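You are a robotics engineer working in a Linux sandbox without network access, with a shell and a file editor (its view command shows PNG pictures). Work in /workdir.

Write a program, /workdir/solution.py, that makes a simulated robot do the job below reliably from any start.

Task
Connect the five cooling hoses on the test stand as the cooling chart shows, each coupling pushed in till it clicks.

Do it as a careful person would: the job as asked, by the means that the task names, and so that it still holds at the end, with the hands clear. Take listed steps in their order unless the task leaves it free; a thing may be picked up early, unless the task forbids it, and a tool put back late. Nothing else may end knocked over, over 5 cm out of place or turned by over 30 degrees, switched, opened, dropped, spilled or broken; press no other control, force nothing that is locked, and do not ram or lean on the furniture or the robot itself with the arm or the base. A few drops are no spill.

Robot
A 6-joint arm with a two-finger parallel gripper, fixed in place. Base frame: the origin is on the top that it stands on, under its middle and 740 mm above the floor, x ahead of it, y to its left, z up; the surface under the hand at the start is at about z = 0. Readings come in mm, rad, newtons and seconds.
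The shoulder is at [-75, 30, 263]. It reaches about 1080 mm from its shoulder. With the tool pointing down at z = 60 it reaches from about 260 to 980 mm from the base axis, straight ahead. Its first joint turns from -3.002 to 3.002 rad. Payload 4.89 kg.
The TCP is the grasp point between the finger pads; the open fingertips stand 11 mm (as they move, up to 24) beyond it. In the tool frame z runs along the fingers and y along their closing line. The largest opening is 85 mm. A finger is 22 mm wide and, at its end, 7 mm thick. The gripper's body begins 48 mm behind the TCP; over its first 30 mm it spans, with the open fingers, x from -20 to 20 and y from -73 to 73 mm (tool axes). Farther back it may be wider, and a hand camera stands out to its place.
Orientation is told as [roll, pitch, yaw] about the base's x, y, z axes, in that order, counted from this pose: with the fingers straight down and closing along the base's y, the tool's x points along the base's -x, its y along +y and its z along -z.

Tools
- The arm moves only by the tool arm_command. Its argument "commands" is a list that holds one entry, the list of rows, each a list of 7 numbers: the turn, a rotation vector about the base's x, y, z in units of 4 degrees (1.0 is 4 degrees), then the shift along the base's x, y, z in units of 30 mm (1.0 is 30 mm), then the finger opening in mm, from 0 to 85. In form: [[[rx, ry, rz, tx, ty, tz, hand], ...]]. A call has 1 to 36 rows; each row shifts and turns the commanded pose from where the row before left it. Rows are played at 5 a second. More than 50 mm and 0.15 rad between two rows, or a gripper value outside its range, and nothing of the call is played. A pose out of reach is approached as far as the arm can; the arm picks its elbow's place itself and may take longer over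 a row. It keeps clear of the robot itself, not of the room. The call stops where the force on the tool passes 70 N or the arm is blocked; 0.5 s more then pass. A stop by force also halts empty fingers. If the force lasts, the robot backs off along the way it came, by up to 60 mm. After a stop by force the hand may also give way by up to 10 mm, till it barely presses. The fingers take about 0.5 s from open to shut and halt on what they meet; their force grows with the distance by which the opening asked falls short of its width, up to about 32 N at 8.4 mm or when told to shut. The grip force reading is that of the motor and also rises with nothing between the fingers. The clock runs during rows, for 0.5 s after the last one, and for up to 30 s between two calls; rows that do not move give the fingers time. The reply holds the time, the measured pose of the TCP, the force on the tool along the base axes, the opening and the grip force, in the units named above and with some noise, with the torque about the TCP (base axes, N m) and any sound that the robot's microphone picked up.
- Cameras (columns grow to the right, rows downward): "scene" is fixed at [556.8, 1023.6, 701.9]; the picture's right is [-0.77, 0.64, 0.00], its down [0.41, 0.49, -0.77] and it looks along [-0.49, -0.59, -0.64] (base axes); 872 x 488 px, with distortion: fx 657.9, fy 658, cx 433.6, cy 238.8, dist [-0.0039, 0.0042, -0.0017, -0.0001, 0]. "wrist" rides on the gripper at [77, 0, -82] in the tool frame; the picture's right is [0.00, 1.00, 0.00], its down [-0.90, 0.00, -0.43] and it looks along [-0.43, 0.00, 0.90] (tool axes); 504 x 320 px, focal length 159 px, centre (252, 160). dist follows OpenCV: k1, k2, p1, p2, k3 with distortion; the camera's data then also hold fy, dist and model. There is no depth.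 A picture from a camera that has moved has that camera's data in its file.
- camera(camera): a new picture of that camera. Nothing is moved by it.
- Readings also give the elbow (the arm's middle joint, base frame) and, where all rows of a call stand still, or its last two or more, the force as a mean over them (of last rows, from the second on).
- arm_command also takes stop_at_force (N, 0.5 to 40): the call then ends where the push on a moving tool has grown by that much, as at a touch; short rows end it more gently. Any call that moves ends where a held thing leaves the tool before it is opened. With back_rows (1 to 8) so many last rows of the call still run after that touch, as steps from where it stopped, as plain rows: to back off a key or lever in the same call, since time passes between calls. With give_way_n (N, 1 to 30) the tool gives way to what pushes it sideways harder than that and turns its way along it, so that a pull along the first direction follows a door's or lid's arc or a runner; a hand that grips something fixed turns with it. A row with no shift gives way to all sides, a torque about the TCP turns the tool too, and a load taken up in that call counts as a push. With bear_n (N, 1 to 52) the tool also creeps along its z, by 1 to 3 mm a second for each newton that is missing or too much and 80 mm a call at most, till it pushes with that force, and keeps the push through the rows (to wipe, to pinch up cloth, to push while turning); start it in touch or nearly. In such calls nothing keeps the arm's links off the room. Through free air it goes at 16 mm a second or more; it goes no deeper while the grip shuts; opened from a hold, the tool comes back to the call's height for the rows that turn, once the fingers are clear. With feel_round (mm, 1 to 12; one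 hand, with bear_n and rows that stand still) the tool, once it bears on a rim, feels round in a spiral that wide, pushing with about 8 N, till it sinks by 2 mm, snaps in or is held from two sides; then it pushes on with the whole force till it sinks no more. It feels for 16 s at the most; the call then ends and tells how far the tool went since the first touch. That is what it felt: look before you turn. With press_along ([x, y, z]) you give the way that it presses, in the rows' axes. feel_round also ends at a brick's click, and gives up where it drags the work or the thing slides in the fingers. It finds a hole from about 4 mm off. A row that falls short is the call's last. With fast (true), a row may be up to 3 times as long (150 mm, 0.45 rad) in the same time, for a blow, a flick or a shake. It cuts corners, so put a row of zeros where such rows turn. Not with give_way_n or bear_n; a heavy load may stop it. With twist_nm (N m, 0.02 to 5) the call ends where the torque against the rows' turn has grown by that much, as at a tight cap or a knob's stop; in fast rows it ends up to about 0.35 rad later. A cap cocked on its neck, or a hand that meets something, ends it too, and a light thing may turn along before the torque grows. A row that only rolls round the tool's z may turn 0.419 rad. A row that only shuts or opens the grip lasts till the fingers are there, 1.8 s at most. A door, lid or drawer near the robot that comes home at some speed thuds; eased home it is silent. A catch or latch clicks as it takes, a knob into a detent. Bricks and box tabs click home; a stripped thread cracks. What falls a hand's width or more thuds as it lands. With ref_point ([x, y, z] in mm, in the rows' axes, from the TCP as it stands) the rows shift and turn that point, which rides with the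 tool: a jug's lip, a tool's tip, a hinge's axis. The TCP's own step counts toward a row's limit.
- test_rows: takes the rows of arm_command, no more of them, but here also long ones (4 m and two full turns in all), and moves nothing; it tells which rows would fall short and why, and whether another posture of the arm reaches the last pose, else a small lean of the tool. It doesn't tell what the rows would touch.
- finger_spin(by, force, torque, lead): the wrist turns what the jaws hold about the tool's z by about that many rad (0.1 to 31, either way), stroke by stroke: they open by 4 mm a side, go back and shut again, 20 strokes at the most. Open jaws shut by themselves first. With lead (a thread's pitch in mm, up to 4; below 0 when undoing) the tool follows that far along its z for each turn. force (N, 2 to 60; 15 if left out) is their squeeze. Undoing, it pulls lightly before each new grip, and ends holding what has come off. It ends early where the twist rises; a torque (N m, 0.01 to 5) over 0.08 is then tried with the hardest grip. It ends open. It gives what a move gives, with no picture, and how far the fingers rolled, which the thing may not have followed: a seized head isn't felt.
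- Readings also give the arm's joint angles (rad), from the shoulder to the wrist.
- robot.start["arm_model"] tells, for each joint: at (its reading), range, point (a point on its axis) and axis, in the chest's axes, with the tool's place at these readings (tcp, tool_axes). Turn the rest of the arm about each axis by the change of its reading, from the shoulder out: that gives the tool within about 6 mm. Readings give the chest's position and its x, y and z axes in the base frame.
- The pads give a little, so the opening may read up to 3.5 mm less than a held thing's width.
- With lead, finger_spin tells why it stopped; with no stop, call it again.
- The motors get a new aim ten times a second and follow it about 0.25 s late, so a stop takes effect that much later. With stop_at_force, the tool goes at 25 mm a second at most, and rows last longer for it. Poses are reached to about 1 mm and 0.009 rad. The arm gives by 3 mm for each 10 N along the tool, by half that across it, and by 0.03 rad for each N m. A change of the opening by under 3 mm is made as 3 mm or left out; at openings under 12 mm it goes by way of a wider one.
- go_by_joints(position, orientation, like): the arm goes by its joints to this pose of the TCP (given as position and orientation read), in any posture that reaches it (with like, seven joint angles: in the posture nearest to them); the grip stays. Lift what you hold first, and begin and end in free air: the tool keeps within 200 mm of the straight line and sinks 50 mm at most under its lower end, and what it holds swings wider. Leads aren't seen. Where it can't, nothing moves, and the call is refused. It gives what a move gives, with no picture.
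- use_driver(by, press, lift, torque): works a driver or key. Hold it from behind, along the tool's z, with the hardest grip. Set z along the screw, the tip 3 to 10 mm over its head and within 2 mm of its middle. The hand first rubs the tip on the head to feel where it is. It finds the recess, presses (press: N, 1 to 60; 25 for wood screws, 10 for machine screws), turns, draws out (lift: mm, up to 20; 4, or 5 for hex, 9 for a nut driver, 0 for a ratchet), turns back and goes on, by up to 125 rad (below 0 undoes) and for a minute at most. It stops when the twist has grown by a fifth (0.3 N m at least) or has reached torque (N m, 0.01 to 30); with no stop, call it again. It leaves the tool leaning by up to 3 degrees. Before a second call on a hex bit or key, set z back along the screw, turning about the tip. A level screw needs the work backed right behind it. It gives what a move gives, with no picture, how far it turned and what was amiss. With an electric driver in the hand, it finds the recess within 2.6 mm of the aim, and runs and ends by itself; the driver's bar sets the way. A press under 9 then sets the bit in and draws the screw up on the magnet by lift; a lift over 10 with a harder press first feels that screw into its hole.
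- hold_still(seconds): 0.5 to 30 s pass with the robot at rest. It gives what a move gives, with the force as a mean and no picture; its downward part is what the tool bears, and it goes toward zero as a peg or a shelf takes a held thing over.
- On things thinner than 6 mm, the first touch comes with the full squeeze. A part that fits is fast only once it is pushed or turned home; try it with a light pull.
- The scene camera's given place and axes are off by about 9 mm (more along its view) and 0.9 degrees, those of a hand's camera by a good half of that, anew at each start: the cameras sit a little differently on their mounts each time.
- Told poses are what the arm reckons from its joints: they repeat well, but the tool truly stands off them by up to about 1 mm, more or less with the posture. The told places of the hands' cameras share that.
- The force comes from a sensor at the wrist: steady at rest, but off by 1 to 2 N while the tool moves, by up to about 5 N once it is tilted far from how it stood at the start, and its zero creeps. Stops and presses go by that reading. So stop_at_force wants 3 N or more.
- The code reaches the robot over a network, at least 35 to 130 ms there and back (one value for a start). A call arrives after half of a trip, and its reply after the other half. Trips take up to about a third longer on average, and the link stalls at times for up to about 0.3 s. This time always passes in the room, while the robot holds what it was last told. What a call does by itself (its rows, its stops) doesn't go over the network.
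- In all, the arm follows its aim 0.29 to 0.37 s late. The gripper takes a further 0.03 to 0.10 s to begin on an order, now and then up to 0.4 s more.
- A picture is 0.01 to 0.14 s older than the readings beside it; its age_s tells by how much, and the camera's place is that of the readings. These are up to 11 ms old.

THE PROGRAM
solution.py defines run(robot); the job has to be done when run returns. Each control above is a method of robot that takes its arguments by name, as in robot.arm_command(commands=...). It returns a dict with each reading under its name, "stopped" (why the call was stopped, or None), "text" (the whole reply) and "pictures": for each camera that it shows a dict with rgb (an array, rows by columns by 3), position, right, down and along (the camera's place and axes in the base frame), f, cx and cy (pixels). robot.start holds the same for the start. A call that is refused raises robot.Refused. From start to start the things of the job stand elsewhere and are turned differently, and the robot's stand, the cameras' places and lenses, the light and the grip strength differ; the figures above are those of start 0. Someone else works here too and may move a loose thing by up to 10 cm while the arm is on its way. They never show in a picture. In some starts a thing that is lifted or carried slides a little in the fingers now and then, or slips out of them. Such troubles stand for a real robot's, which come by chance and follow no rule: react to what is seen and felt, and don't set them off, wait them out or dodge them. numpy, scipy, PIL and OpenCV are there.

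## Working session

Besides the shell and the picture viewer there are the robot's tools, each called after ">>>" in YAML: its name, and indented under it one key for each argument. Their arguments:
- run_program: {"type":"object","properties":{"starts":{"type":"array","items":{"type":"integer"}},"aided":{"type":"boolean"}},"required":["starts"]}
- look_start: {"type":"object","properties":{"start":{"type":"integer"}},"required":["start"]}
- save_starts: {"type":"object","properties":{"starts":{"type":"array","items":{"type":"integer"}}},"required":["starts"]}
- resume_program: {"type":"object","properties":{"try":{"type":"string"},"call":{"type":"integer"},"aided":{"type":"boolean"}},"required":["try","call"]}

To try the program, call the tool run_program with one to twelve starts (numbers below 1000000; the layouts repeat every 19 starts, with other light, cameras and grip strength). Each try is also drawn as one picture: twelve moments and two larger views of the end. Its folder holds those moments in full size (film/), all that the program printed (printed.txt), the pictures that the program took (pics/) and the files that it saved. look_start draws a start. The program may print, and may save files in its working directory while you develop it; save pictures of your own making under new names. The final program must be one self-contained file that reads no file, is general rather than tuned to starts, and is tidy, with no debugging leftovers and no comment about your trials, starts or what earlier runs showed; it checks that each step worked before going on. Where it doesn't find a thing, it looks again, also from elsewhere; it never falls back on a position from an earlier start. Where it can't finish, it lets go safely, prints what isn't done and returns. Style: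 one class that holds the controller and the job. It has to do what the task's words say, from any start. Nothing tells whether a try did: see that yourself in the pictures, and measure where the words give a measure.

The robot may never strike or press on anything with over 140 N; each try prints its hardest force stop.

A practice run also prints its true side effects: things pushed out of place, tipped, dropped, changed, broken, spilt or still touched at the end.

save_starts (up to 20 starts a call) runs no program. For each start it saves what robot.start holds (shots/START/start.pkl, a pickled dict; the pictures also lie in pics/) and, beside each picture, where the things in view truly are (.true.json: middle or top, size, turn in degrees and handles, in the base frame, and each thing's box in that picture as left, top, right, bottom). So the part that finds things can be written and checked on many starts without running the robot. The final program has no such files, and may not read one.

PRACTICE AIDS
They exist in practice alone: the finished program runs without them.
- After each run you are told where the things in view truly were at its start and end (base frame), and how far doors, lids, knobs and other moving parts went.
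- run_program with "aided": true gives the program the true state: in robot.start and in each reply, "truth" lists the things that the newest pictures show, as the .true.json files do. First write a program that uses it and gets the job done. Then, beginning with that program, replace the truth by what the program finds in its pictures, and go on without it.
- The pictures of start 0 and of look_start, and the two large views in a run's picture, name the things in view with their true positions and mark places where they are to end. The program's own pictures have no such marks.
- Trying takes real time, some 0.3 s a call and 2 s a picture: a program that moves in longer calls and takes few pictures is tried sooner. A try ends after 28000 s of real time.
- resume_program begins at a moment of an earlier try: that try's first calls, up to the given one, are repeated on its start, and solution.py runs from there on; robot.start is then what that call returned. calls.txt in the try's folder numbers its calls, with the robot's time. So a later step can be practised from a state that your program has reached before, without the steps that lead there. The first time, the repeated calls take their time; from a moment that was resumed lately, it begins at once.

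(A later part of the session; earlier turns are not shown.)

```bash
cd /workdir && cp solution.py dev/final_022.py && sed -n 1,520p solution.py
```

```text
"""Plugs the five cooling hoses into the test stand as its chart shows.

Lengths are in mm and angles in rad. A pose is a pair (position, rotation) of the TCP in the base frame. The stand
frame has s along the row of ports, t across it toward the chart and z up; its origin lies under the first port.
"""
import re
from itertools import chain, islice, product, takewhile
from types import SimpleNamespace as Record

import cv2
import numpy as np
from scipy import ndimage, optimize, sparse, spatial
from scipy.spatial.transform import Rotation

UP = np.array([0.0, 0.0, 1.0])
TOOL_DOWN = np.diag([-1.0, 1.0, -1.0])
WIDE = 85.0

# The stand: five blocks with two upright ports each, on a plate. Boxes are (s0, s1, t0, t1, z0, z1).
PORT_S = np.array([94.0 * (k // 2) + 42.0 * (k % 2) for k in range(10)])
PORT_Z = 45.5
PORT_NAMES = ("UPPER OUT", "UPPER IN", "LOWER IN", "LOWER OUT", "WATER FLOW", "WATER RETURN",
              "INVERTER IN", "INVERTER OUT", "METER IN", "METER OUT")
BLOCK_RGB = ((170, 80, 45), (170, 80, 45), (165, 125, 45), (60, 64, 62), (160, 160, 160))
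STAND_BOXES = ([(-36, 454, -60, 50, 0, 10)] + [(s - 21, s + 63, -33, 25, 10, 45) for s in PORT_S[::2]]
               + [(12, 30, 25, 45, 10, 62), (106, 124, 25, 45, 10, 62), (182, 236, 25, 46, 18, 34),
                  (265, 341, 25, 43, 10, 43)])
WARM_PARTS = (1, 2, 3, 6, 7, 8)

# The chart: a leaning board whose diagram has one coloured dot for each port, in the order of the stand.
CHART_SIZE = (420.0, 300.0)
CHART_BOX = (-216, 216, -4, 309, -4, 0)
CHART_LEAN = np.radians(60)
CHART_MIDDLE = np.array([[0.0, 130.0]])
CHART_DOTS = np.column_stack([(PORT_S - PORT_S.mean()) * 0.857, np.full(10, 181.0)])
CHART_KEYS = np.array([(-178.0, v) for v in (110, 88, 66, 44, 21)])

# The robot's own mounting plate, foot, camera post and column, as boxes in the base frame, and where the post stands.
MOUNT_BOXES = ((-120, 150, -215, 125, 70, 100), (-85, 85, -85, 85, 0, 70), (-110, -55, -195, -140, 100, 700))
COLUMN_BOX = (-15, 135, -75, 75, 100, 330)
POST = (-82.0, -167.0)

# The upper arm and the housings at its ends lie beside the plane of the arm: (how far to its left, radius).
SHOULDER_BALL, UPPER_ARM, ELBOW_BALL = (158.0, 60.0), (138.0, 52.0), (147.0, 55.0)

# A coupling along its axis, from the middle of its sleeve toward its tip: (from, to, radius).
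STUB, SLEEVE, NUT, STEM = (-22.0, -9.0, 3.6), (-9.0, 9.0, 7.5), (9.0, 23.0, 8.2), (23.0, 35.5, 3.5)
SEATED = 23.0
HOSE_RADIUS = 3.6
HOSE_LENGTH = {"blue": 324.0, "yellow": 274.0, "green": 324.0, "white": 254.0, "red": 324.0}
COLOURS = tuple(HOSE_LENGTH)
BRASS = len(COLOURS)

# A hose that hangs from a coupling leaning by HANG_LEAN has its free tip this far aside, and this much less than its
# length below.
HANG_LEAN, HANG_OUT, HANG_SHORT = 0.9, 130.0, 48.0

# Where a tip feels for a port's bore, in turn: (away from the hand, sideways).
POKES = ((0, 0), (2.5, 0), (-2.5, 0), (5, 0), (-5, 0), (1.2, 2.3), (1.2, -2.3), (7.5, 0), (-1.4, 2.3), (-1.4, -2.3),
         (10, 0), (-7.5, 0))

# How a coupling that binds in its port is tilted, in turn, in degrees that bring its top toward the hand.
ROCKS = (3, 6, 9, 4, 0, -3, -6, -9, -4, 0)

# The part of the bench, in the stand frame, on which hoses are looked for, the pitch of the grid that covers it, and
# the t of the wall behind it.
BENCH = (-160, 620, -236, 340, 0, 240)
VOXEL = 4.0
WALL = 465.0

# How many setbacks one hose may have before it is left, and how many seconds the whole job may take.
PATIENCE = 7
TIME_LIMIT = 3000.0


def unit(v):
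    v = np.asarray(v, float)
    return v / np.maximum(np.linalg.norm(v, axis=-1, keepdims=True), 1e-9)


def turn(vector):
    return Rotation.from_rotvec(vector).as_matrix()


def turn_between(a, b):
    return Rotation.from_matrix(b @ a.T).as_rotvec()


def axes(z, x):
    """The rotation whose z axis is z and whose x axis is as near to x as can be."""
    z = unit(z)
    x = unit(x - z * np.dot(x, z))
    return np.column_stack([x, np.cross(z, x), z])


def heading(azimuth, elevation=0.0):
    level = np.cos(elevation)
    return np.stack(np.broadcast_arrays(np.cos(azimuth) * level, np.sin(azimuth) * level, np.sin(elevation)), -1)


def shifted(pose, offset):
    return pose[0] + offset, pose[1]


def backed_off(pose, distance):
    return shifted(pose, -distance * pose[1][:, 2])


def raised_to(pose, height):
    return shifted(pose, UP * max(height - pose[0][2], 0.0))


def ramp(value, low, high):
    return np.clip((value - low) / (high - low), 0.0, 1.0)


def lattice(*ranges):
    return np.stack(np.meshgrid(*ranges, indexing="ij"), -1).reshape(-1, len(ranges))


def box_skin(box, pitch):
    """Points on the top and the sides of a box."""
    low, high = np.array(box[::2], float), np.array(box[1::2], float)
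    points = lattice(*[np.linspace(a, b, int(np.ceil((b - a) / pitch)) + 1) for a, b in zip(low, high)])
    return points[(points == high).any(1) | (points[:, :2] == low[:2]).any(1)]


def balls(points, radius):
    return np.column_stack([points, np.broadcast_to(radius, len(points))])


def within(things, centre, reach):
    return things[np.linalg.norm(things[:, :3] - centre, axis=1) < reach]


def clearance(some, others):
    """The least gap between two sets of balls."""
    gaps = spatial.distance.cdist(some[:, :3], others[:, :3]) - some[:, 3:] - others[:, 3]
    return gaps.min(initial=np.inf)


def arch(start, end, length):
    """Points on a hose of this length that leaves two places straight up."""
    share = np.linspace(0, 1, 48)[:, None]
    for handle in range(20, 260, 6):
        points = (start + (end - start) * share ** 2 * (3 - 2 * share) + UP * handle * 3 * share * (1 - share))
        if np.linalg.norm(np.diff(points, axis=0), axis=1).sum() > length:
            break
    return points


def coupling_balls(centre, axis):
    return balls(centre + np.outer([-4, 1, 6, 11, 16, 20, 27, 32], axis), [8, 8, 8, 8.5, 8.5, 8.5, 3.5, 3.5])


class Setback(Exception):
    """A step did not work out; it may be tried again."""


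class HoseJob:
    """The arm's controller and the job of connecting the hoses."""

    def __init__(self, robot):
        self.robot = robot
        self.heard = ""
        self.note(robot.start)
        self.aim = (self.position, self.rotation)
        self.came = []
        self.opening = WIDE
        self.arm = self.measure_arm(robot.start["arm_model"])
        self.pan_range = (-np.pi, np.pi)

        self.lens_fault = np.zeros(6)
        self.balance = np.ones(3, np.float32)
        camera = self.make_view(robot.start["pictures"]["wrist"])
        self.camera_on_tool = (self.rotation.T @ (camera.position - self.position), self.rotation.T @ camera.rotation)

        self.stand = None
        self.chart = None
        self.chart_home = None
        self.edge = BENCH[2]
        self.mount = np.vstack([balls(box_skin(box, 18), 14.0) for box in MOUNT_BOXES]
                               + [balls(self.arm.shoulder - np.outer(np.arange(0, 150, 25), UP), 82.0)])
        self.fixtures = self.mount

        self.circuit = {}
        self.plugged = {}
        self.lines = {colour: np.zeros((0, 3)) for colour in COLOURS}
        self.ends = []
        self.free_end = {}
        self.held = None
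        self.way_back = []
        self.working_on = []
        self.setbacks = dict.fromkeys(COLOURS, 0)
        self.pushes = dict.fromkeys(COLOURS, 0)
        self.tried = []

    # ---------------------------------------------------------------- the arm

    def note(self, reply):
        self.position = np.array(reply["position"], float)
        self.rotation = Rotation.from_euler("xyz", reply["orientation"]).as_matrix() @ TOOL_DOWN
        self.joints = np.delete(np.array(reply["joint angles"], float), 2)
        self.force = np.array(reply["force"], float)
        self.width = float(reply["width"])
        self.time = float(reply["time"])
        self.heard += "".join(line for line in reply["text"].splitlines() if line.startswith("heard"))

    def measure_arm(self, model):
        point, axis = np.array(model["point"], float), np.array(model["axis"], float)
        left = axis[1]
        reach = abs(np.dot(np.array(model["tcp"]) - point[5], axis[6]))
        centre = np.array(model["tcp"]) - axis[6] * reach
        return Record(
            shoulder=point[0] + np.array(self.robot.start["chest position"], float),
            side=np.dot(centre - point[0], left),
            upper=np.linalg.norm(np.cross(point[3] - point[1], left)),
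            fore=np.linalg.norm(np.cross(point[4] - point[3], left)),
            wrist=abs(np.dot(centre - point[4], axis[5])),
            hand=reach,
            limits=np.delete(np.array(model["range"], float), 2, axis=0))

    def solve(self, pose):
        """The joint angles for a pose and balls that cover the links; None if out of reach or if it meets itself."""
        position, rotation = pose
        arm, tool = self.arm, rotation[:, 2]
        centre = position - arm.hand * tool
        offset = centre - arm.shoulder
        radius = np.hypot(offset[0], offset[1])
        if radius < arm.side + 40:
            return None
        pan = np.arctan2(offset[1], offset[0]) - np.arcsin(arm.side / radius)
        out, left = heading(pan), heading(pan + np.pi / 2)
        bend = np.arccos(np.clip(tool @ left, -1, 1))
        pitch = np.arctan2(-tool @ out, -tool[2])
        link = np.sin(pitch) * UP - np.cos(pitch) * out
        wrist = centre + arm.wrist * link
        ahead, above = (wrist - arm.shoulder) @ out, wrist[2] - arm.shoulder[2]
        cosine = (ahead ** 2 + above ** 2 - arm.upper ** 2 - arm.fore ** 2) / (2 * arm.upper * arm.fore)
        if abs(cosine) > 0.97 or np.sin(bend) < 0.2:
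            return None
        elbow = np.arccos(cosine)
        lift = np.arctan2(ahead, above) - np.arctan2(arm.fore * np.sin(elbow), arm.upper + arm.fore * cosine)
        roll = np.arctan2(np.cross(link, rotation[:, 0]) @ tool, link @ rotation[:, 0])
        joints = np.array([pan, lift, elbow, (lift + elbow - pitch + 1.3) % (2 * np.pi) - 1.3, bend, roll])
        if (joints < arm.limits[:, 0] + 0.06).any() or (joints > arm.limits[:, 1] - 0.06).any():
            return None
        if bend > (2.62 if joints[3] > 0.3 else 2.35):
            return None
        root = wrist - arm.side * left
        knee = arm.shoulder + arm.upper * (np.cos(lift) * UP + np.sin(lift) * out)
        forearm = [np.linspace(centre - 20 * link, wrist, 4), np.linspace(wrist, root - 20 * left, 4),
                   np.linspace(root + 26 * unit(root - knee), knee, 9)]
        upper = np.linspace(arm.shoulder, knee, 11)[3:] + UPPER_ARM[0] * left
        links = np.vstack([balls(np.vstack(forearm), 42.0), balls(upper, UPPER_ARM[1]),
                           balls([knee + ELBOW_BALL[0] * left], ELBOW_BALL[1])])
        if ((np.linalg.norm(links[:, :2] - POST, axis=1) < links[:, 3] + 50).any()
                or np.linalg.norm((arm.shoulder + SHOULDER_BALL[0] * left)[:2] - POST) < SHOULDER_BALL[1] + 20):
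            return None
        return joints, links

    @staticmethod
    def rotation_at(joints):
        pan, lift, elbow, nod, bend, roll = joints
        return (turn(UP * pan) @ turn([0, lift + elbow - nod, 0]) @ turn([np.pi / 2 - bend, 0, 0])
                @ turn(-UP * roll) @ TOOL_DOWN)

    @staticmethod
    def hand_boxes(opening):
        """The y > 0 half of the hand as boxes (x0, x1, y0, y1, z0, z1) in the tool frame; the pad comes first."""
        y = opening / 2
        z = -77.5 + np.sqrt(57.5 ** 2 - (y - 5.7) ** 2)
        boxes = [(-11, 11, y, y + 7, z + 6, z + 44), (-7.5, 7.5, y + 6, y + 13.5, z, z + 37.5),
                 (-13.5, 13.5, y + 1, y + 14, z - 6, z + 7), (-13.5, 13.5, y + 7, y + 31, z - 13, z + 1),
                 (-20, 20, 0, 42, -105, -50), (-37, 37, 0, 37, -280, -85), (-55, -30, 0, 17, -121, -84),
                 (62, 97, 0, 22, -118, -83), (30, 70, 0, 15, -125, -97)]
        for a, b in np.linspace((y + 25.5, z - 6.5), (58 + opening / 18, -63 - opening / 3.6), 4)[1:]:
            boxes.append((-15, 15, a - 11, a + 6, b - 7, b + 9))
        for a, b in np.linspace((y + 7.5, z), (13.2, -77.5), 4)[1:3]:
            boxes.append((-19.5, 19.5, a - 7, a + 7, b - 10, b + 10))
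        return np.array(boxes, float)

    def gap(self, pose, boxes, obstacles):
        """The least distance from the hand to any of these balls; below zero they overlap."""
        local = (obstacles[:, :3] - pose[0]) @ pose[1]
        local[:, 1] = np.abs(local[:, 1])
        reach = obstacles[:, 3] + 25
        near = ((local > boxes[:, ::2].min(0) - reach[:, None]) & (local < boxes[:, 1::2].max(0) + reach[:, None]))
        near = near.all(1)
        if not near.any():
            return 25.0
        local = local[near, None]
        out = np.maximum(boxes[:, ::2] - local, local - boxes[:, 1::2])
        distance = np.linalg.norm(np.maximum(out, 0), axis=2) + np.minimum(out.max(2), 0)
        return min(25.0, (distance.min(1) - obstacles[near, 3]).min())

    @staticmethod
    def arm_gap(links, obstacles):
        """The least distance from the obstacles to those of the arm's links that are as low as the chart's top."""
        return clearance(links[links[:, 2] - links[:, 3] < 290], obstacles)

    @staticmethod
    def heights(pose, boxes):
        """How high the lowest corner of each of the hand's boxes is over the table."""
        x, y, z = pose[1][2]
        return (pose[0][2] + np.minimum(x * boxes[:, 0], x * boxes[:, 1]) - abs(y) * boxes[:, 3]
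                + np.minimum(z * boxes[:, 4], z * boxes[:, 5]))

    def passable(self, poses, margin=8.0, floor=25.0, obstacles=None, opening=None, arm_margin=6.0):
        """Whether the arm can follow these poses in one posture with room to spare."""
        obstacles = self.obstacles() if obstacles is None else obstacles
        opening = max(self.opening, 16.0) if opening is None else opening
        boxes, before = self.hand_boxes(opening), None
        for pose in poses:
            posture = self.solve(pose)
            if posture is None or (before is not None and np.abs(posture[0] - before).max() > 0.6):
                return False
            before, links = posture
            if not self.pan_range[0] < before[0] < self.pan_range[1] or self.heights(pose, boxes).min() < floor:
                return False
            _, t, z = self.on_stand(links[:, :3]).T
            if (t + links[:, 3]).max() > WALL - 8 or (z - links[:, 3] < np.where(t > self.edge - 45, 18, 0)).any():
                return False
            if self.arm_gap(links, obstacles) < min(margin + 2, arm_margin):
                return False
            if self.gap(pose, boxes, obstacles) < margin:
                return False
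        return True

    @staticmethod
    def line(start, end, step=40.0, angle=0.13, about=(0, 0, 0)):
        """Poses from start to end, along which the tool's point `about` goes straight."""
        swing = turn_between(start[1], end[1])
        a, b = start[0] + start[1] @ about, end[0] + end[1] @ about
        count = int(np.ceil(max(np.linalg.norm(b - a) / step, np.linalg.norm(swing) / angle, 1e-3)))
        rotations = [turn(swing * k / count) @ start[1] for k in range(1, count + 1)]
        return [(a + (b - a) * k / count - r @ about, r) for k, r in enumerate(rotations, 1)]

    def polyline(self, poses, **options):
        return [pose for a, b in zip(poses, poses[1:]) for pose in self.line(a, b, **options)]

    def swing(self, start, end):
        """Poses along a straight line, turned the way that the joints take, so that none passes its limit."""
        a, b = self.solve(start), self.solve(end)
        if a is None or b is None:
            return self.line(start, end)
        count = int(np.ceil(max(np.linalg.norm(end[0] - start[0]) / 40, np.abs(b[0] - a[0]).max() / 0.12, 1)))
        shares = np.arange(1, count + 1) / count
        return [(start[0] + (end[0] - start[0]) * k, self.rotation_at(a[0] + (b[0] - a[0]) * k)) for k in shares]

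    def rows(self, poses):
        """The command that takes the tool from its present aim through these poses."""
        rows = [[*np.degrees(turn_between(a[1], b[1])) / 4, *(b[0] - a[0]) / 30, self.opening]
                for a, b in zip([self.aim] + poses, poses)]
        return [np.array(rows).tolist()]

    def reachable(self, poses, later=False):
        """Asks the robot's own controller whether it would follow these poses, from here or, later, from the first."""
        def thinned(way, count):
            return way[::-1][::int(np.ceil(len(way) / count))][::-1]

        lead = thinned(self.swing(self.aim, raised_to(poses[0], 200)), 8) if later else []
        try:
            text = self.robot.test_rows(commands=self.rows(lead + poses[:1] + thinned(poses, 34 - len(lead))))["text"]
        except self.robot.Refused:
            return False
        short = re.search(r"short: row ([\d, ]*\d)", text)
        return "every row is in reach" in text or bool(short and int(short[1].split(",")[-1]) <= len(lead))

    def play(self, poses, **options):
        """Moves through the poses, noting the way it came; returns why the arm stopped early, or None."""
        poses = self.polyline([self.aim] + list(poses), step=48.0, angle=0.145)
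        self.came = [self.aim]
        while poses:
            part, poses = poses[:36], poses[36:]
            try:
                reply = self.robot.arm_command(commands=self.rows(part), **options)
            except self.robot.Refused as refusal:
                return str(refusal)
            self.note(reply)
            misses = [np.linalg.norm(p - self.position) + 100 * np.linalg.norm(turn_between(r, self.rotation))
                      for p, r in part]
            if reply["stopped"] or "out of reach" in reply["text"] or misses[-1] > 7 + 0.4 * np.linalg.norm(self.force):
                self.came += part[:int(np.argmin(misses))]
                self.aim = (self.position, self.rotation)
                return reply["stopped"] or "it fell short"
            self.came += part
            self.aim = part[-1]
        return None

    def move(self, poses):
        """Moves through free air; if the arm is stopped on the way, it comes back and the move fails."""
        stopped = self.play(poses)
        if stopped:
            self.play(self.came[::-1])
            raise Setback(f"a move ended early ({stopped})")
        slip, twist = self.position - self.aim[0], turn_between(self.aim[1], self.rotation)
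        self.aim = (self.aim[0] + 0.3 * slip, turn(0.3 * twist) @ self.aim[1])

    def feel(self, goal, step, force):
        """Goes straight toward a pose in short rows till something is felt; returns how far short of it that was."""
        start = self.aim
        if not self.play(self.line(start, goal, step=step), stop_at_force=force):
            return 0.0
        way = unit(goal[0] - start[0])
        self.aim = (start[0] + way * ((self.position - start[0]) @ way), goal[1])
        return float(np.linalg.norm(goal[0] - self.aim[0]))

    def set_opening(self, opening):
        self.opening = float(opening)
        self.play([self.aim])

    def clear_ways(self, start, goal, limits):
        """Ways between two poses that keep these limits: out of the one and up, across, and down into the other."""
        def exits(pose, height, sidesteps):
            asides = [pose, backed_off(pose, 60)] + [shifted(pose, 50 * heading(way)) for way in sidesteps]
            ways = [self.moving(pose, self.polyline([pose, aside, raised_to(aside, height)])) for aside in asides]
            return [way for way in ways if self.passable(way, **limits)]

        for sidesteps, height in product(([], np.arange(8) * np.pi / 4), (0, 150, 220, 300, 380, 460)):
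            for leave, enter in product(exits(start, height, sidesteps), exits(goal, height, [])):
                across = self.swing(([start] + leave)[-1], ([goal] + enter)[-1])
                if self.passable(leave[-1:] + across, **limits):
                    yield self.moving(start, leave + across + enter[::-1] + [goal]) or [goal]

    def detours(self, start, goal, limits):
        """Such ways that go by a place over the bench in front of the stand."""
        for s in (330, 210):
            stop = self.camera_pose(self.world([s, -130, 0]), 0.0, 1.3, 300)
            for there, onward in zip(self.clear_ways(start, stop, limits), self.clear_ways(stop, goal, limits)):
                yield there + onward

    def route(self, goal, but=None, margin=8.0):
        """A clear way for the hand from here to a pose, or None. Out of a tight place it may be as tight as that."""
        start, obstacles = self.aim, self.obstacles(but)
        if not self.passable([goal], margin, obstacles=obstacles):
            return None
        boxes, posture = self.hand_boxes(max(self.opening, 16.0)), self.solve(start)
        arm_room = np.inf if posture is None else self.arm_gap(posture[1], obstacles)
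        limits = {"margin": min(margin, self.gap(start, boxes, obstacles) - 1), "obstacles": obstacles,
                  "floor": min(25.0, self.heights(start, boxes).min() - 1),
                  "arm_margin": 6.0 if arm_room > 15 else min(2.0, arm_room - 1)}
        ways = chain(self.clear_ways(start, goal, limits), self.detours(start, goal, limits))
        return next(filter(self.reachable, islice(ways, 5)), None)

    @staticmethod
    def moving(start, poses):
        """Those of the poses that differ from the one before."""
        return [b for a, b in zip([start] + poses, poses)
                if np.linalg.norm(a[0] - b[0]) > 0.05 or np.abs(a[1] - b[1]).max() > 1e-3]

    def travel(self, goal, but=None, margin=8.0):
        """Brings the hand to rest at a pose if there is a clear way; tells whether there was."""
        poses = self.route(goal, but, margin)
        if poses is not None:
            self.move(poses + poses[-1:])
        return poses is not None

    # ---------------------------------------------------------------- what is in the way

    def world(self, points):
        """From the stand frame to the base frame."""
        return np.asarray(points, float) @ self.stand.rotation.T + self.stand.origin

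    def on_stand(self, points):
        return (np.asarray(points, float) - self.stand.origin) @ self.stand.rotation

    def port(self, number):
        return self.world([PORT_S[number], 0, self.stand.top])

    def front(self):
        return -self.stand.rotation[:, 1]

    def chart_balls(self, place):
        width, height = CHART_SIZE
        face = lattice(np.linspace(-width / 2, width / 2, 36), np.linspace(0, height, 26))
        return balls(self.chart_points(place, face), 7.0)

    def update_fixtures(self):
        """Covers the robot's mount, the stand and the chart with balls; an unseen chart may be anywhere behind."""
        parts = [self.mount] + [balls(self.world(box_skin(box, 6)), 0.0) for box in STAND_BOXES]
        if self.chart is None:
            parts.append(balls(self.world(box_skin((-40, 520, 150, WALL, 0, 260), 20)), 15.0))
        else:
            parts.append(self.chart_balls(self.chart))
        self.fixtures = np.vstack(parts)

    def solids(self):
        """What must not be touched: the fixtures and the couplings that are home."""
        return np.vstack([self.fixtures] + [coupling_balls(self.port(k) + UP * SEATED, -UP) for k in self.plugged])

    def loose_things(self, but=None, whole=False):
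        """The hoses and loose couplings as last seen, leaving out one coupling and its hose, next to it or whole."""
        parts = [np.zeros((0, 4))]
        for colour, points in self.lines.items():
            if but is not None and colour == but.colour:
                points = points[np.linalg.norm(points - but.centre, axis=1) > (np.inf if whole else 38)]
            parts.append(balls(points, HOSE_RADIUS))
        for end in self.ends:
            if but is None or np.linalg.norm(end.centre - but.centre) > 11:
                parts.append(coupling_balls(end.centre, end.axis))
        return np.vstack(parts)

    def arches(self, but=None):
        """Roughly where the hoses rise that have been plugged in, with a margin."""
        parts = [np.zeros((0, 4))]
        for colour, ports in self.circuit.items():
            feet = [self.port(number) + UP * (SEATED + 9) for number in ports if number in self.plugged]
            if len(feet) == 1 and colour in self.free_end and but is None:
                feet.append(self.free_end[colour] + UP * 45)
            if len(feet) == 2:
                points = arch(*feet, HOSE_LENGTH[colour] - 18)
                parts.append(balls(points, 4 + 20 * ramp(points[:, 2], 70, 150)))
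        return np.vstack(parts)

    def obstacles(self, but=None):
        return np.vstack([self.solids(), self.loose_things(but), self.arches(but)])
    # ---------------------------------------------------------------- pictures

    def make_view(self, picture, wrist=True):
```

>>> run_program:
  starts: [300,301,302,303,304,305,306,307,308,309,310,311]

```text
start 300: the program ran to its end; ended at 809 s after 591 calls; force stops 0; side effects: none; picture: runs/022_start300/film.png
truly, at the start (base frame, mm): blue hose middle [448.0, -123.0, 4.0]; blue coupling middle [266.0, -126.0, 7.0], turned -173.0 degrees; blue coupling middle [631.0, -120.0, 7.0], turned -174.0 degrees; yellow hose middle [409.0, -368.0, 4.0]; yellow coupling middle [252.0, -372.0, 7.0], turned -146.0 degrees; yellow coupling middle [567.0, -364.0, 7.0], turned -145.0 degrees; green hose middle [347.0, -101.0, 4.0]; green coupling middle [165.0, -108.0, 7.0], turned -170.0 degrees; green coupling middle [530.0, -94.0, 7.0], turned -166.0 degrees; white hose middle [506.0, -331.0, 4.0]; white coupling middle [359.0, -322.0, 7.0], turned -93.0 degrees; white coupling middle [653.0, -340.0, 7.0], turned -90.0 degrees; red hose middle [346.0, -304.0, 4.0]; red coupling middle [165.0, -329.0, 7.0], turned -164.0 degrees; red coupling middle [527.0, -278.0, 7.0], turned -168.0 degrees; green leaf spring middle [-136.0, -335.0, 44.0], turned 90.0 degrees
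truly, at the end (base frame, mm): blue hose middle [317.0, -194.0, 148.0]; blue coupling middle [243.0, -201.0, 55.0], turned 73.0 degrees; blue coupling middle [389.0, -201.0, 55.0], turned -90.0 degrees; yellow hose middle [254.0, -198.0, 138.0]; yellow coupling middle [201.0, -201.0, 55.0], turned 82.0 degrees; yellow coupling middle [295.0, -201.0, 55.0], turned -139.0 degrees; green hose middle [409.0, -197.0, 148.0]; green coupling middle [337.0, -201.0, 55.0], turned 115.0 degrees; green coupling middle [483.0, -201.0, 55.0], turned -77.0 degrees; white hose middle [546.0, -196.0, 135.0]; white coupling middle [525.0, -201.0, 55.0], turned 136.0 degrees; white coupling middle [577.0, -201.0, 55.0], turned -82.0 degrees; red hose middle [526.0, -200.0, 142.0]; red coupling middle [431.0, -201.0, 55.0], turned 86.0 degrees; red coupling middle [619.0, -201.0, 55.0], turned -83.0 degrees
Setback: the red coupling slipped out of the fingers
All five hoses are connected.

start 301: the program ran to its end; ended at 809 s after 532 calls; force stops 0; side effects: none; picture: runs/022_start301/film.png
truly, at the start (base frame, mm): blue hose middle [511.0, -52.0, 5.0]; blue coupling middle [330.0, -64.0, 7.0], turned 99.0 degrees; blue coupling middle [693.0, -66.0, 7.0], turned -96.0 degrees; yellow hose middle [337.0, -312.0, 4.0]; yellow coupling middle [186.0, -355.0, 7.0], turned 148.0 degrees; yellow coupling middle [487.0, -270.0, 7.0], turned -83.0 degrees; green hose middle [463.0, -115.0, 4.0]; green coupling middle [281.0, -102.0, 7.0], turned -171.0 degrees; green coupling middle [645.0, -130.0, 7.0], turned -180.0 degrees; white hose middle [510.0, -308.0, 4.0]; white coupling middle [376.0, -369.0, 7.0], turned -132.0 degrees; white coupling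 middle [651.0, -269.0, 7.0], turned 165.0 degrees; red hose middle [408.0, -300.0, 8.0]; red coupling middle [228.0, -277.0, 7.0], turned -20.0 degrees; red coupling middle [585.0, -344.0, 8.0], turned -18.0 degrees
truly, at the end (base frame, mm): blue hose middle [320.0, -198.0, 147.0]; blue coupling middle [243.0, -201.0, 55.0], turned 135.0 degrees; blue coupling middle [389.0, -201.0, 55.0], turned 164.0 degrees; yellow hose middle [254.0, -198.0, 138.0]; yellow coupling middle [201.0, -201.0, 55.0], turned 81.0 degrees; yellow coupling middle [295.0, -201.0, 55.0], turned -134.0 degrees; green hose middle [417.0, -191.0, 146.0]; green coupling middle [337.0, -201.0, 55.0], turned 89.0 degrees; green coupling middle [483.0, -201.0, 55.0], turned -132.0 degrees; white hose middle [559.0, -201.0, 135.0]; white coupling middle [525.0, -201.0, 55.0], turned 82.0 degrees; white coupling middle [577.0, -201.0, 55.0], turned -139.0 degrees; red hose middle [526.0, -197.0, 142.0]; red coupling middle [431.0, -201.0, 55.0], turned 86.0 degrees; red coupling middle [619.0, -201.0, 55.0], turned -82.0 degrees; cooling chart middle [482.0, 55.0, 133.0], turned -4.0 degrees
All five hoses are connected.

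start 302: the program ran to its end; ended at 698 s after 520 calls; force stops 0; side effects: none; picture: runs/022_start302/film.png
truly, at the start (base frame, mm): blue hose middle [395.0, -119.0, 4.0]; blue coupling middle [213.0, -122.0, 7.0], turned -173.0 degrees; blue coupling middle [578.0, -116.0, 7.0], turned -174.0 degrees; yellow hose middle [377.0, -376.0, 4.0]; yellow coupling middle [219.0, -370.0, 7.0], turned -150.0 degrees; yellow coupling middle [534.0, -382.0, 7.0], turned -149.0 degrees; green hose middle [393.0, -52.0, 4.0]; green coupling middle [211.0, -37.0, 7.0], turned -177.0 degrees; green coupling middle [575.0, -67.0, 7.0], turned -173.0 degrees; white hose middle [494.0, -359.0, 4.0]; white coupling middle [347.0, -347.0, 7.0], turned -94.0 degrees; white coupling middle [641.0, -372.0, 7.0], turned -92.0 degrees; red hose middle [437.0, -300.0, 4.0]; red coupling middle [256.0, -276.0, 7.0], turned 180.0 degrees; red coupling middle [618.0, -325.0, 7.0], turned 176.0 degrees; cooling chart middle [410.0, 114.0, 133.0], turned 2.0 degrees
truly, at the end (base frame, mm): blue hose middle [317.0, -198.0, 148.0]; blue coupling middle [243.0, -201.0, 55.0], turned 82.0 degrees; blue coupling middle [389.0, -201.0, 55.0], turned -86.0 degrees; yellow hose middle [253.0, -200.0, 138.0]; yellow coupling middle [201.0, -201.0, 55.0], turned 81.0 degrees; yellow coupling middle [295.0, -201.0, 55.0], turned -134.0 degrees; green hose middle [411.0, -192.0, 147.0]; green coupling middle [337.0, -201.0, 55.0], turned 62.0 degrees; green coupling middle [483.0, -201.0, 55.0], turned -81.0 degrees; white hose middle [560.0, -199.0, 134.0]; white coupling middle [525.0, -201.0, 55.0], turned 81.0 degrees; white coupling middle [577.0, -201.0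, 55.0], turned -137.0 degrees; red hose middle [526.0, -195.0, 143.0]; red coupling middle [431.0, -201.0, 55.0], turned 78.0 degrees; red coupling middle [619.0, -201.0, 55.0], turned -84.0 degrees; cooling chart middle [404.0, 116.0, 133.0], turned -3.0 degrees
All five hoses are connected.

start 303: the program ran to its end; ended at 728 s after 509 calls; force stops 0; side effects: none; picture: runs/022_start303/film.png
truly, at the start (base frame, mm): blue hose middle [436.0, -82.0, 4.0]; blue coupling middle [258.0, -42.0, 7.0], turned 173.0 degrees; blue coupling middle [614.0, -123.0, 7.0], turned 173.0 degrees; yellow hose middle [409.0, -380.0, 4.0]; yellow coupling middle [252.0, -372.0, 7.0], turned -150.0 degrees; yellow coupling middle [567.0, -388.0, 7.0], turned -150.0 degrees; green hose middle [369.0, -136.0, 4.0]; green coupling middle [187.0, -132.0, 7.0], turned -174.0 degrees; green coupling middle [552.0, -141.0, 7.0], turned -170.0 degrees; white hose middle [334.0, -351.0, 4.0]; white coupling middle [187.0, -358.0, 7.0], turned -86.0 degrees; white coupling middle [481.0, -343.0, 7.0], turned -84.0 degrees; red hose middle [415.0, -316.0, 4.0]; red coupling middle [233.0, -314.0, 7.0], turned -173.0 degrees; red coupling middle [598.0, -317.0, 7.0], turned -177.0 degrees; cooling chart middle [476.0, 109.0, 133.0], turned 5.0 degrees
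truly, at the end (base frame, mm): blue hose middle [316.0, -192.0, 147.0]; blue coupling middle [243.0, -201.0, 55.0], turned 75.0 degrees; blue coupling middle [389.0, -201.0, 55.0], turned -81.0 degrees; yellow hose middle [248.0, -197.0, 138.0]; yellow coupling middle [201.0, -201.0, 55.0], turned 140.0 degrees; yellow coupling middle [295.0, -201.0, 55.0], turned -82.0 degrees; green hose middle [412.0, -194.0, 148.0]; green coupling middle [337.0, -201.0, 55.0], turned 65.0 degrees; green coupling middle [483.0, -201.0, 55.0], turned -83.0 degrees; white hose middle [547.0, -198.0, 135.0]; white coupling middle [525.0, -201.0, 55.0], turned 134.0 degrees; white coupling middle [577.0, -201.0, 55.0], turned -82.0 degrees; red hose middle [529.0, -196.0, 142.0]; red coupling middle [431.0, -201.0, 55.0], turned 82.0 degrees; red coupling middle [619.0, -201.0, 55.0], turned -76.0 degrees
All five hoses are connected.

start 304: the program ran to its end; ended at 927 s after 640 calls; force stops 0; side effects: none; picture: runs/022_start304/film.png
truly, at the start (base frame, mm): blue hose middle [222.0, 350.0, 4.0]; blue coupling middle [323.0, 500.0, 7.0], turned 33.0 degrees; blue coupling middle [132.0, 191.0, 7.0], turned 55.0 degrees; yellow hose middle [137.0, 539.0, 4.0]; yellow coupling middle [246.0, 654.0, 7.0], turned 65.0 degrees; yellow coupling middle [30.0, 424.0, 7.0], turned 63.0 degrees; green hose middle [145.0, 294.0, 6.0]; green coupling middle [313.0, 359.0, 7.0], turned 106.0 degrees; green coupling middle [3.0, 184.0, 7.0], turned -43.0 degrees; white hose middle [-28.0, 470.0, 4.0]; white coupling middle [91.0, 556.0, 7.0], turned 119.0 degrees; white coupling middle [-148.0, 383.0, 7.0], turned 122.0 degrees; red hose middle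 [48.0, 465.0, 4.0]; red coupling middle [169.0, 602.0, 7.0], turned 56.0 degrees; red coupling middle [-72.0, 328.0, 7.0], turned 51.0 degrees
truly, at the end (base frame, mm): blue hose middle [199.0, 479.0, 148.0]; blue coupling middle [252.0, 536.0, 55.0], turned -58.0 degrees; blue coupling middle [149.0, 433.0, 55.0], turned 164.0 degrees; yellow hose middle [246.0, 527.0, 138.0]; yellow coupling middle [282.0, 566.0, 55.0], turned -54.0 degrees; yellow coupling middle [214.0, 500.0, 55.0], turned 108.0 degrees; green hose middle [137.0, 410.0, 148.0]; green coupling middle [185.0, 470.0, 55.0], turned -115.0 degrees; green coupling middle [82.0, 366.0, 55.0], turned -155.0 degrees; white hose middle [41.0, 317.0, 135.0]; white coupling middle [52.0, 337.0, 55.0], turned -4.0 degrees; white coupling middle [15.0, 299.0, 56.0], turned 143.0 degrees; red hose middle [53.0, 334.0, 143.0]; red coupling middle [119.0, 403.0, 55.0], turned -52.0 degrees; red coupling middle [-14.0, 270.0, 55.0], turned 152.0 degrees
Setback: no room to take the blue coupling
All five hoses are connected.

start 305: the program ran to its end; ended at 666 s after 506 calls; force stops 0; side effects: none; picture: runs/022_start305/film.png
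truly, at the start (base frame, mm): blue hose middle [371.0, -128.0, 4.0]; blue coupling middle [188.0, -137.0, 7.0], turned -171.0 degrees; blue coupling middle [553.0, -120.0, 7.0], turned -172.0 degrees; yellow hose middle [430.0, -374.0, 4.0]; yellow coupling middle [273.0, -365.0, 7.0], turned -151.0 degrees; yellow coupling middle [587.0, -384.0, 7.0], turned -151.0 degrees; green hose middle [448.0, -42.0, 4.0]; green coupling middle [266.0, -64.0, 7.0], turned -166.0 degrees; green coupling middle [629.0, -21.0, 7.0], turned -162.0 degrees; white hose middle [519.0, -330.0, 4.0]; white coupling middle [371.0, -328.0, 7.0], turned -171.0 degrees; white coupling middle [666.0, -331.0, 7.0], turned -126.0 degrees; red hose middle [388.0, -297.0, 4.0]; red coupling middle [207.0, -298.0, 7.0], turned 176.0 degrees; red coupling middle [568.0, -272.0, 7.0], turned -163.0 degrees; cooling chart middle [487.0, 142.0, 133.0], turned -6.0 degrees
truly, at the end (base frame, mm): blue hose middle [316.0, -194.0, 148.0]; blue coupling middle [243.0, -201.0, 55.0], turned 97.0 degrees; blue coupling middle [389.0, -201.0, 55.0], turned -90.0 degrees; yellow hose middle [248.0, -198.0, 138.0]; yellow coupling middle [201.0, -201.0, 55.0], turned 140.0 degrees; yellow coupling middle [295.0, -201.0, 55.0], turned -80.0 degrees; green hose middle [410.0, -190.0, 147.0]; green coupling middle [337.0, -201.0, 55.0], turned 96.0 degrees; green coupling middle [483.0, -201.0, 55.0], turned -79.0 degrees; white hose middle [565.0, -204.0, 134.0]; white coupling middle [525.0, -200.0, 56.0], turned 67.0 degrees; white coupling middle [577.0, -201.0, 55.0], turned -175.0 degrees; red hose middle [529.0, -196.0, 142.0]; red coupling middle [431.0, -201.0, 55.0], turned 81.0 degrees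; red coupling middle [619.0, -201.0, 55.0], turned -77.0 degrees
Setback: the white coupling slipped out of the fingers
All five hoses are connected.

start 306: the program ran to its end; ended at 701 s after 517 calls; force stops 0; side effects: none; picture: runs/022_start306/film.png
truly, at the start (base frame, mm): blue hose middle [501.0, -107.0, 4.0]; blue coupling middle [320.0, -128.0, 7.0], turned -167.0 degrees; blue coupling middle [682.0, -86.0, 7.0], turned -168.0 degrees; yellow hose middle [431.0, -377.0, 4.0]; yellow coupling middle [274.0, -382.0, 7.0], turned -148.0 degrees; yellow coupling middle [589.0, -372.0, 7.0], turned -148.0 degrees; green hose middle [396.0, -69.0, 4.0]; green coupling middle [216.0, -100.0, 7.0], turned -163.0 degrees; green coupling middle [576.0, -38.0, 7.0], turned -159.0 degrees; white hose middle [585.0, -152.0, 37.0]; white coupling middle [661.0, -30.0, 9.0], turned -27.0 degrees; white coupling middle [500.0, -269.0, 38.0], turned 138.0 degrees; red hose middle [344.0, -322.0, 4.0]; red coupling middle [164.0, -347.0, 7.0], turned -179.0 degrees; red coupling middle [523.0, -288.0, 7.0], turned -166.0 degrees; cooling chart middle [451.0, 109.0, 133.0], turned 4.0 degrees
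truly, at the end (base frame, mm): blue hose middle [316.0, -197.0, 148.0]; blue coupling middle [243.0, -201.0, 55.0], turned 75.0 degrees; blue coupling middle [389.0, -201.0, 55.0], turned -82.0 degrees; yellow hose middle [248.0, -200.0, 138.0]; yellow coupling middle [201.0, -201.0, 55.0], turned 142.0 degrees; yellow coupling middle [295.0, -201.0, 55.0], turned -82.0 degrees; green hose middle [410.0, -193.0, 148.0]; green coupling middle [337.0, -201.0, 55.0], turned 75.0 degrees; green coupling middle [483.0, -201.0, 55.0], turned -82.0 degrees; white hose middle [545.0, -198.0, 135.0]; white coupling middle [577.0, -201.0, 55.0], turned -140.0 degrees; white coupling middle [525.0, -201.0, 55.0], turned -160.0 degrees; red hose middle [529.0, -201.0, 142.0]; red coupling middle [431.0, -201.0, 55.0], turned 80.0 degrees; red coupling middle [619.0, -202.0, 55.0], turned -93.0 degrees
All five hoses are connected.

start 307: the program ran to its end; ended at 627 s after 478 calls; force stops 0; side effects: none; picture: runs/022_start307/film.png
truly, at the start (base frame, mm): blue hose middle [359.0, -125.0, 4.0]; blue coupling middle [177.0, -128.0, 7.0], turned -173.0 degrees; blue coupling middle [542.0, -122.0, 7.0], turned -174.0 degrees; yellow hose middle [513.0, -386.0, 4.0]; yellow coupling middle [356.0, -384.0, 7.0], turned -148.0 degrees; yellow coupling middle [671.0, -388.0, 7.0], turned -148.0 degrees; green hose middle [453.0, -82.0, 4.0]; green coupling middle [270.0, -82.0, 7.0], turned -172.0 degrees; green coupling middle [635.0, -82.0, 7.0], turned -169.0 degrees; white hose middle [393.0, -344.0, 4.0]; white coupling middle [246.0, -355.0, 7.0], turned -86.0 degrees; white coupling middle [540.0, -333.0, 7.0], turned -83.0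 degrees; red hose middle [496.0, -298.0, 4.0]; red coupling middle [313.0, -302.0, 7.0], turned -172.0 degrees; red coupling middle [678.0, -294.0, 7.0], turned -175.0 degrees
truly, at the end (base frame, mm): blue hose middle [317.0, -197.0, 148.0]; blue coupling middle [243.0, -201.0, 55.0], turned 98.0 degrees; blue coupling middle [389.0, -201.0, 55.0], turned -89.0 degrees; yellow hose middle [247.0, -202.0, 138.0]; yellow coupling middle [201.0, -201.0, 55.0], turned 175.0 degrees; yellow coupling middle [295.0, -201.0, 55.0], turned -81.0 degrees; green hose middle [409.0, -192.0, 147.0]; green coupling middle [337.0, -201.0, 55.0], turned 106.0 degrees; green coupling middle [483.0, -201.0, 55.0], turned -81.0 degrees; white hose middle [547.0, -198.0, 135.0]; white coupling middle [525.0, -201.0, 55.0], turned 140.0 degrees; white coupling middle [577.0, -201.0, 55.0], turned -82.0 degrees; red hose middle [529.0, -195.0, 142.0]; red coupling middle [431.0, -201.0, 55.0], turned 81.0 degrees; red coupling middle [619.0, -201.0, 55.0], turned -67.0 degrees; cooling chart middle [497.0, 70.0, 133.0], turned -2.0 degrees
All five hoses are connected.

start 308: the program ran to its end; ended at 749 s after 544 calls; force stops 0; side effects: none; picture: runs/022_start308/film.png
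truly, at the start (base frame, mm): blue hose middle [407.0, -136.0, 4.0]; blue coupling middle [224.0, -138.0, 7.0], turned -173.0 degrees; blue coupling middle [589.0, -133.0, 7.0], turned -174.0 degrees; yellow hose middle [308.0, -357.0, 4.0]; yellow coupling middle [151.0, -342.0, 7.0], turned -153.0 degrees; yellow coupling middle [465.0, -373.0, 7.0], turned -153.0 degrees; green hose middle [481.0, -47.0, 4.0]; green coupling middle [304.0, 1.0, 7.0], turned 172.0 degrees; green coupling middle [657.0, -94.0, 7.0], turned 176.0 degrees; white hose middle [420.0, -335.0, 4.0]; white coupling middle [272.0, -336.0, 7.0], turned -89.0 degrees; white coupling middle [567.0, -334.0, 7.0], turned -87.0 degrees; red hose middle [336.0, -281.0, 4.0]; red coupling middle [153.0, -269.0, 7.0], turned -176.0 degrees; red coupling middle [518.0, -292.0, 7.0], turned -180.0 degrees
truly, at the end (base frame, mm): blue hose middle [314.0, -198.0, 149.0]; blue coupling middle [243.0, -201.0, 55.0], turned 12.0 degrees; blue coupling middle [389.0, -201.0, 56.0], turned -21.0 degrees; yellow hose middle [253.0, -201.0, 138.0]; yellow coupling middle [201.0, -201.0, 55.0], turned 76.0 degrees; yellow coupling middle [295.0, -201.0, 55.0], turned -119.0 degrees; green hose middle [409.0, -192.0, 148.0]; green coupling middle [337.0, -201.0, 55.0], turned 114.0 degrees; green coupling middle [483.0, -201.0, 55.0], turned -82.0 degrees; white hose middle [547.0, -197.0, 135.0]; white coupling middle [525.0, -201.0, 55.0], turned 137.0 degrees; white coupling middle [577.0, -201.0, 55.0], turned -81.0 degrees; red hose middle [526.0, -194.0, 142.0]; red coupling middle [431.0, -201.0, 55.0], turned 72.0 degrees; red coupling middle [619.0, -201.0, 55.0], turned -72.0 degrees
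All five hoses are connected.

start 309: the program ran to its end; ended at 644 s after 485 calls; force stops 0; side effects: none; picture: runs/022_start309/film.png
truly, at the start (base frame, mm): blue hose middle [439.0, -116.0, 4.0]; blue coupling middle [257.0, -115.0, 7.0], turned -174.0 degrees; blue coupling middle [622.0, -116.0, 7.0], turned -175.0 degrees; yellow hose middle [433.0, -364.0, 4.0]; yellow coupling middle [275.0, -364.0, 7.0], turned -148.0 degrees; yellow coupling middle [590.0, -364.0, 7.0], turned -147.0 degrees; green hose middle [396.0, -74.0, 4.0]; green coupling middle [213.0, -72.0, 7.0], turned -173.0 degrees; green coupling middle [578.0, -77.0, 7.0], turned -170.0 degrees; white hose middle [410.0, -331.0, 4.0]; white coupling middle [263.0, -331.0, 7.0], turned -46.0 degrees; white coupling middle [558.0, -331.0, 7.0], turned -52.0 degrees; red hose middle [368.0, -278.0, 4.0]; red coupling middle [186.0, -283.0, 7.0], turned -171.0 degrees; red coupling middle [551.0, -274.0, 7.0], turned -175.0 degrees; cooling chart middle [494.0, 107.0, 133.0], turned 19.0 degrees
truly, at the end (base frame, mm): blue hose middle [317.0, -196.0, 148.0]; blue coupling middle [243.0, -201.0, 55.0], turned 82.0 degrees; blue coupling middle [389.0, -201.0, 55.0], turned -88.0 degrees; yellow hose middle [254.0, -198.0, 139.0]; yellow coupling middle [201.0, -201.0, 55.0], turned 73.0 degrees; yellow coupling middle [295.0, -201.0, 55.0], turned -112.0 degrees; green hose middle [410.0, -192.0, 147.0]; green coupling middle [337.0, -201.0, 55.0], turned 85.0 degrees; green coupling middle [483.0, -201.0, 55.0], turned -81.0 degrees; white hose middle [548.0, -196.0, 134.0]; white coupling middle [525.0, -201.0, 55.0], turned 137.0 degrees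; white coupling middle [577.0, -201.0, 55.0], turned -81.0 degrees; red hose middle [528.0, -196.0, 143.0]; red coupling middle [431.0, -201.0, 55.0], turned 77.0 degrees; red coupling middle [619.0, -201.0, 55.0], turned -64.0 degrees
All five hoses are connected.

start 310: the program ran to its end; ended at 1026 s after 740 calls; force stops 0; side effects: none; picture: runs/022_start310/film.png
truly, at the start (base frame, mm): blue hose middle [238.0, 345.0, 4.0]; blue coupling middle [330.0, 502.0, 7.0], turned 61.0 degrees; blue coupling middle [146.0, 187.0, 7.0], turned 62.0 degrees; yellow hose middle [14.0, 435.0, 9.0]; yellow coupling middle [149.0, 516.0, 17.0], turned -58.0 degrees; yellow coupling middle [-126.0, 363.0, 7.0], turned 118.0 degrees; green hose middle [109.0, 296.0, 4.0]; green coupling middle [239.0, 424.0, 7.0], turned 55.0 degrees; green coupling middle [-32.0, 181.0, 7.0], turned 39.0 degrees; white hose middle [34.0, 509.0, 4.0]; white coupling middle [142.0, 610.0, 7.0], turned 50.0 degrees; white coupling middle [-74.0, 408.0, 7.0], turned 50.0 degrees; red hose middle [108.0, 513.0, 4.0]; red coupling middle [242.0, 633.0, 7.0], turned 13.0 degrees; red coupling middle [-7.0, 373.0, 7.0], turned 32.0 degrees; cooling chart middle [446.0, 285.0, 133.0], turned -132.0 degrees
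truly, at the end (base frame, mm): blue hose middle [204.0, 476.0, 148.0]; blue coupling middle [252.0, 536.0, 55.0], turned -59.0 degrees; blue coupling middle [149.0, 433.0, 55.0], turned -178.0 degrees; yellow hose middle [251.0, 531.0, 138.0]; yellow coupling middle [282.0, 566.0, 55.0], turned 52.0 degrees; yellow coupling middle [215.0, 499.0, 55.0], turned 83.0 degrees; green hose middle [135.0, 410.0, 147.0]; green coupling middle [185.0, 470.0, 55.0], turned -54.0 degrees; green coupling middle [82.0, 366.0, 55.0], turned 158.0 degrees; white hose middle [41.0, 317.0, 135.0]; white coupling middle [52.0, 337.0, 55.0], turned 0.0 degrees; white coupling middle [15.0, 299.0, 55.0], turned 143.0 degrees; red hose middle [51.0, 334.0, 141.0]; red coupling middle [119.0, 403.0, 55.0], turned 3.0 degrees; red coupling middle [-14.0, 270.0, 55.0], turned 73.0 degrees
Setback: the fingers stopped 4 mm short of the blue coupling
Setback: the green coupling slipped out of the fingers
All five hoses are connected.

start 311: the simulator could not run this start; take another
```

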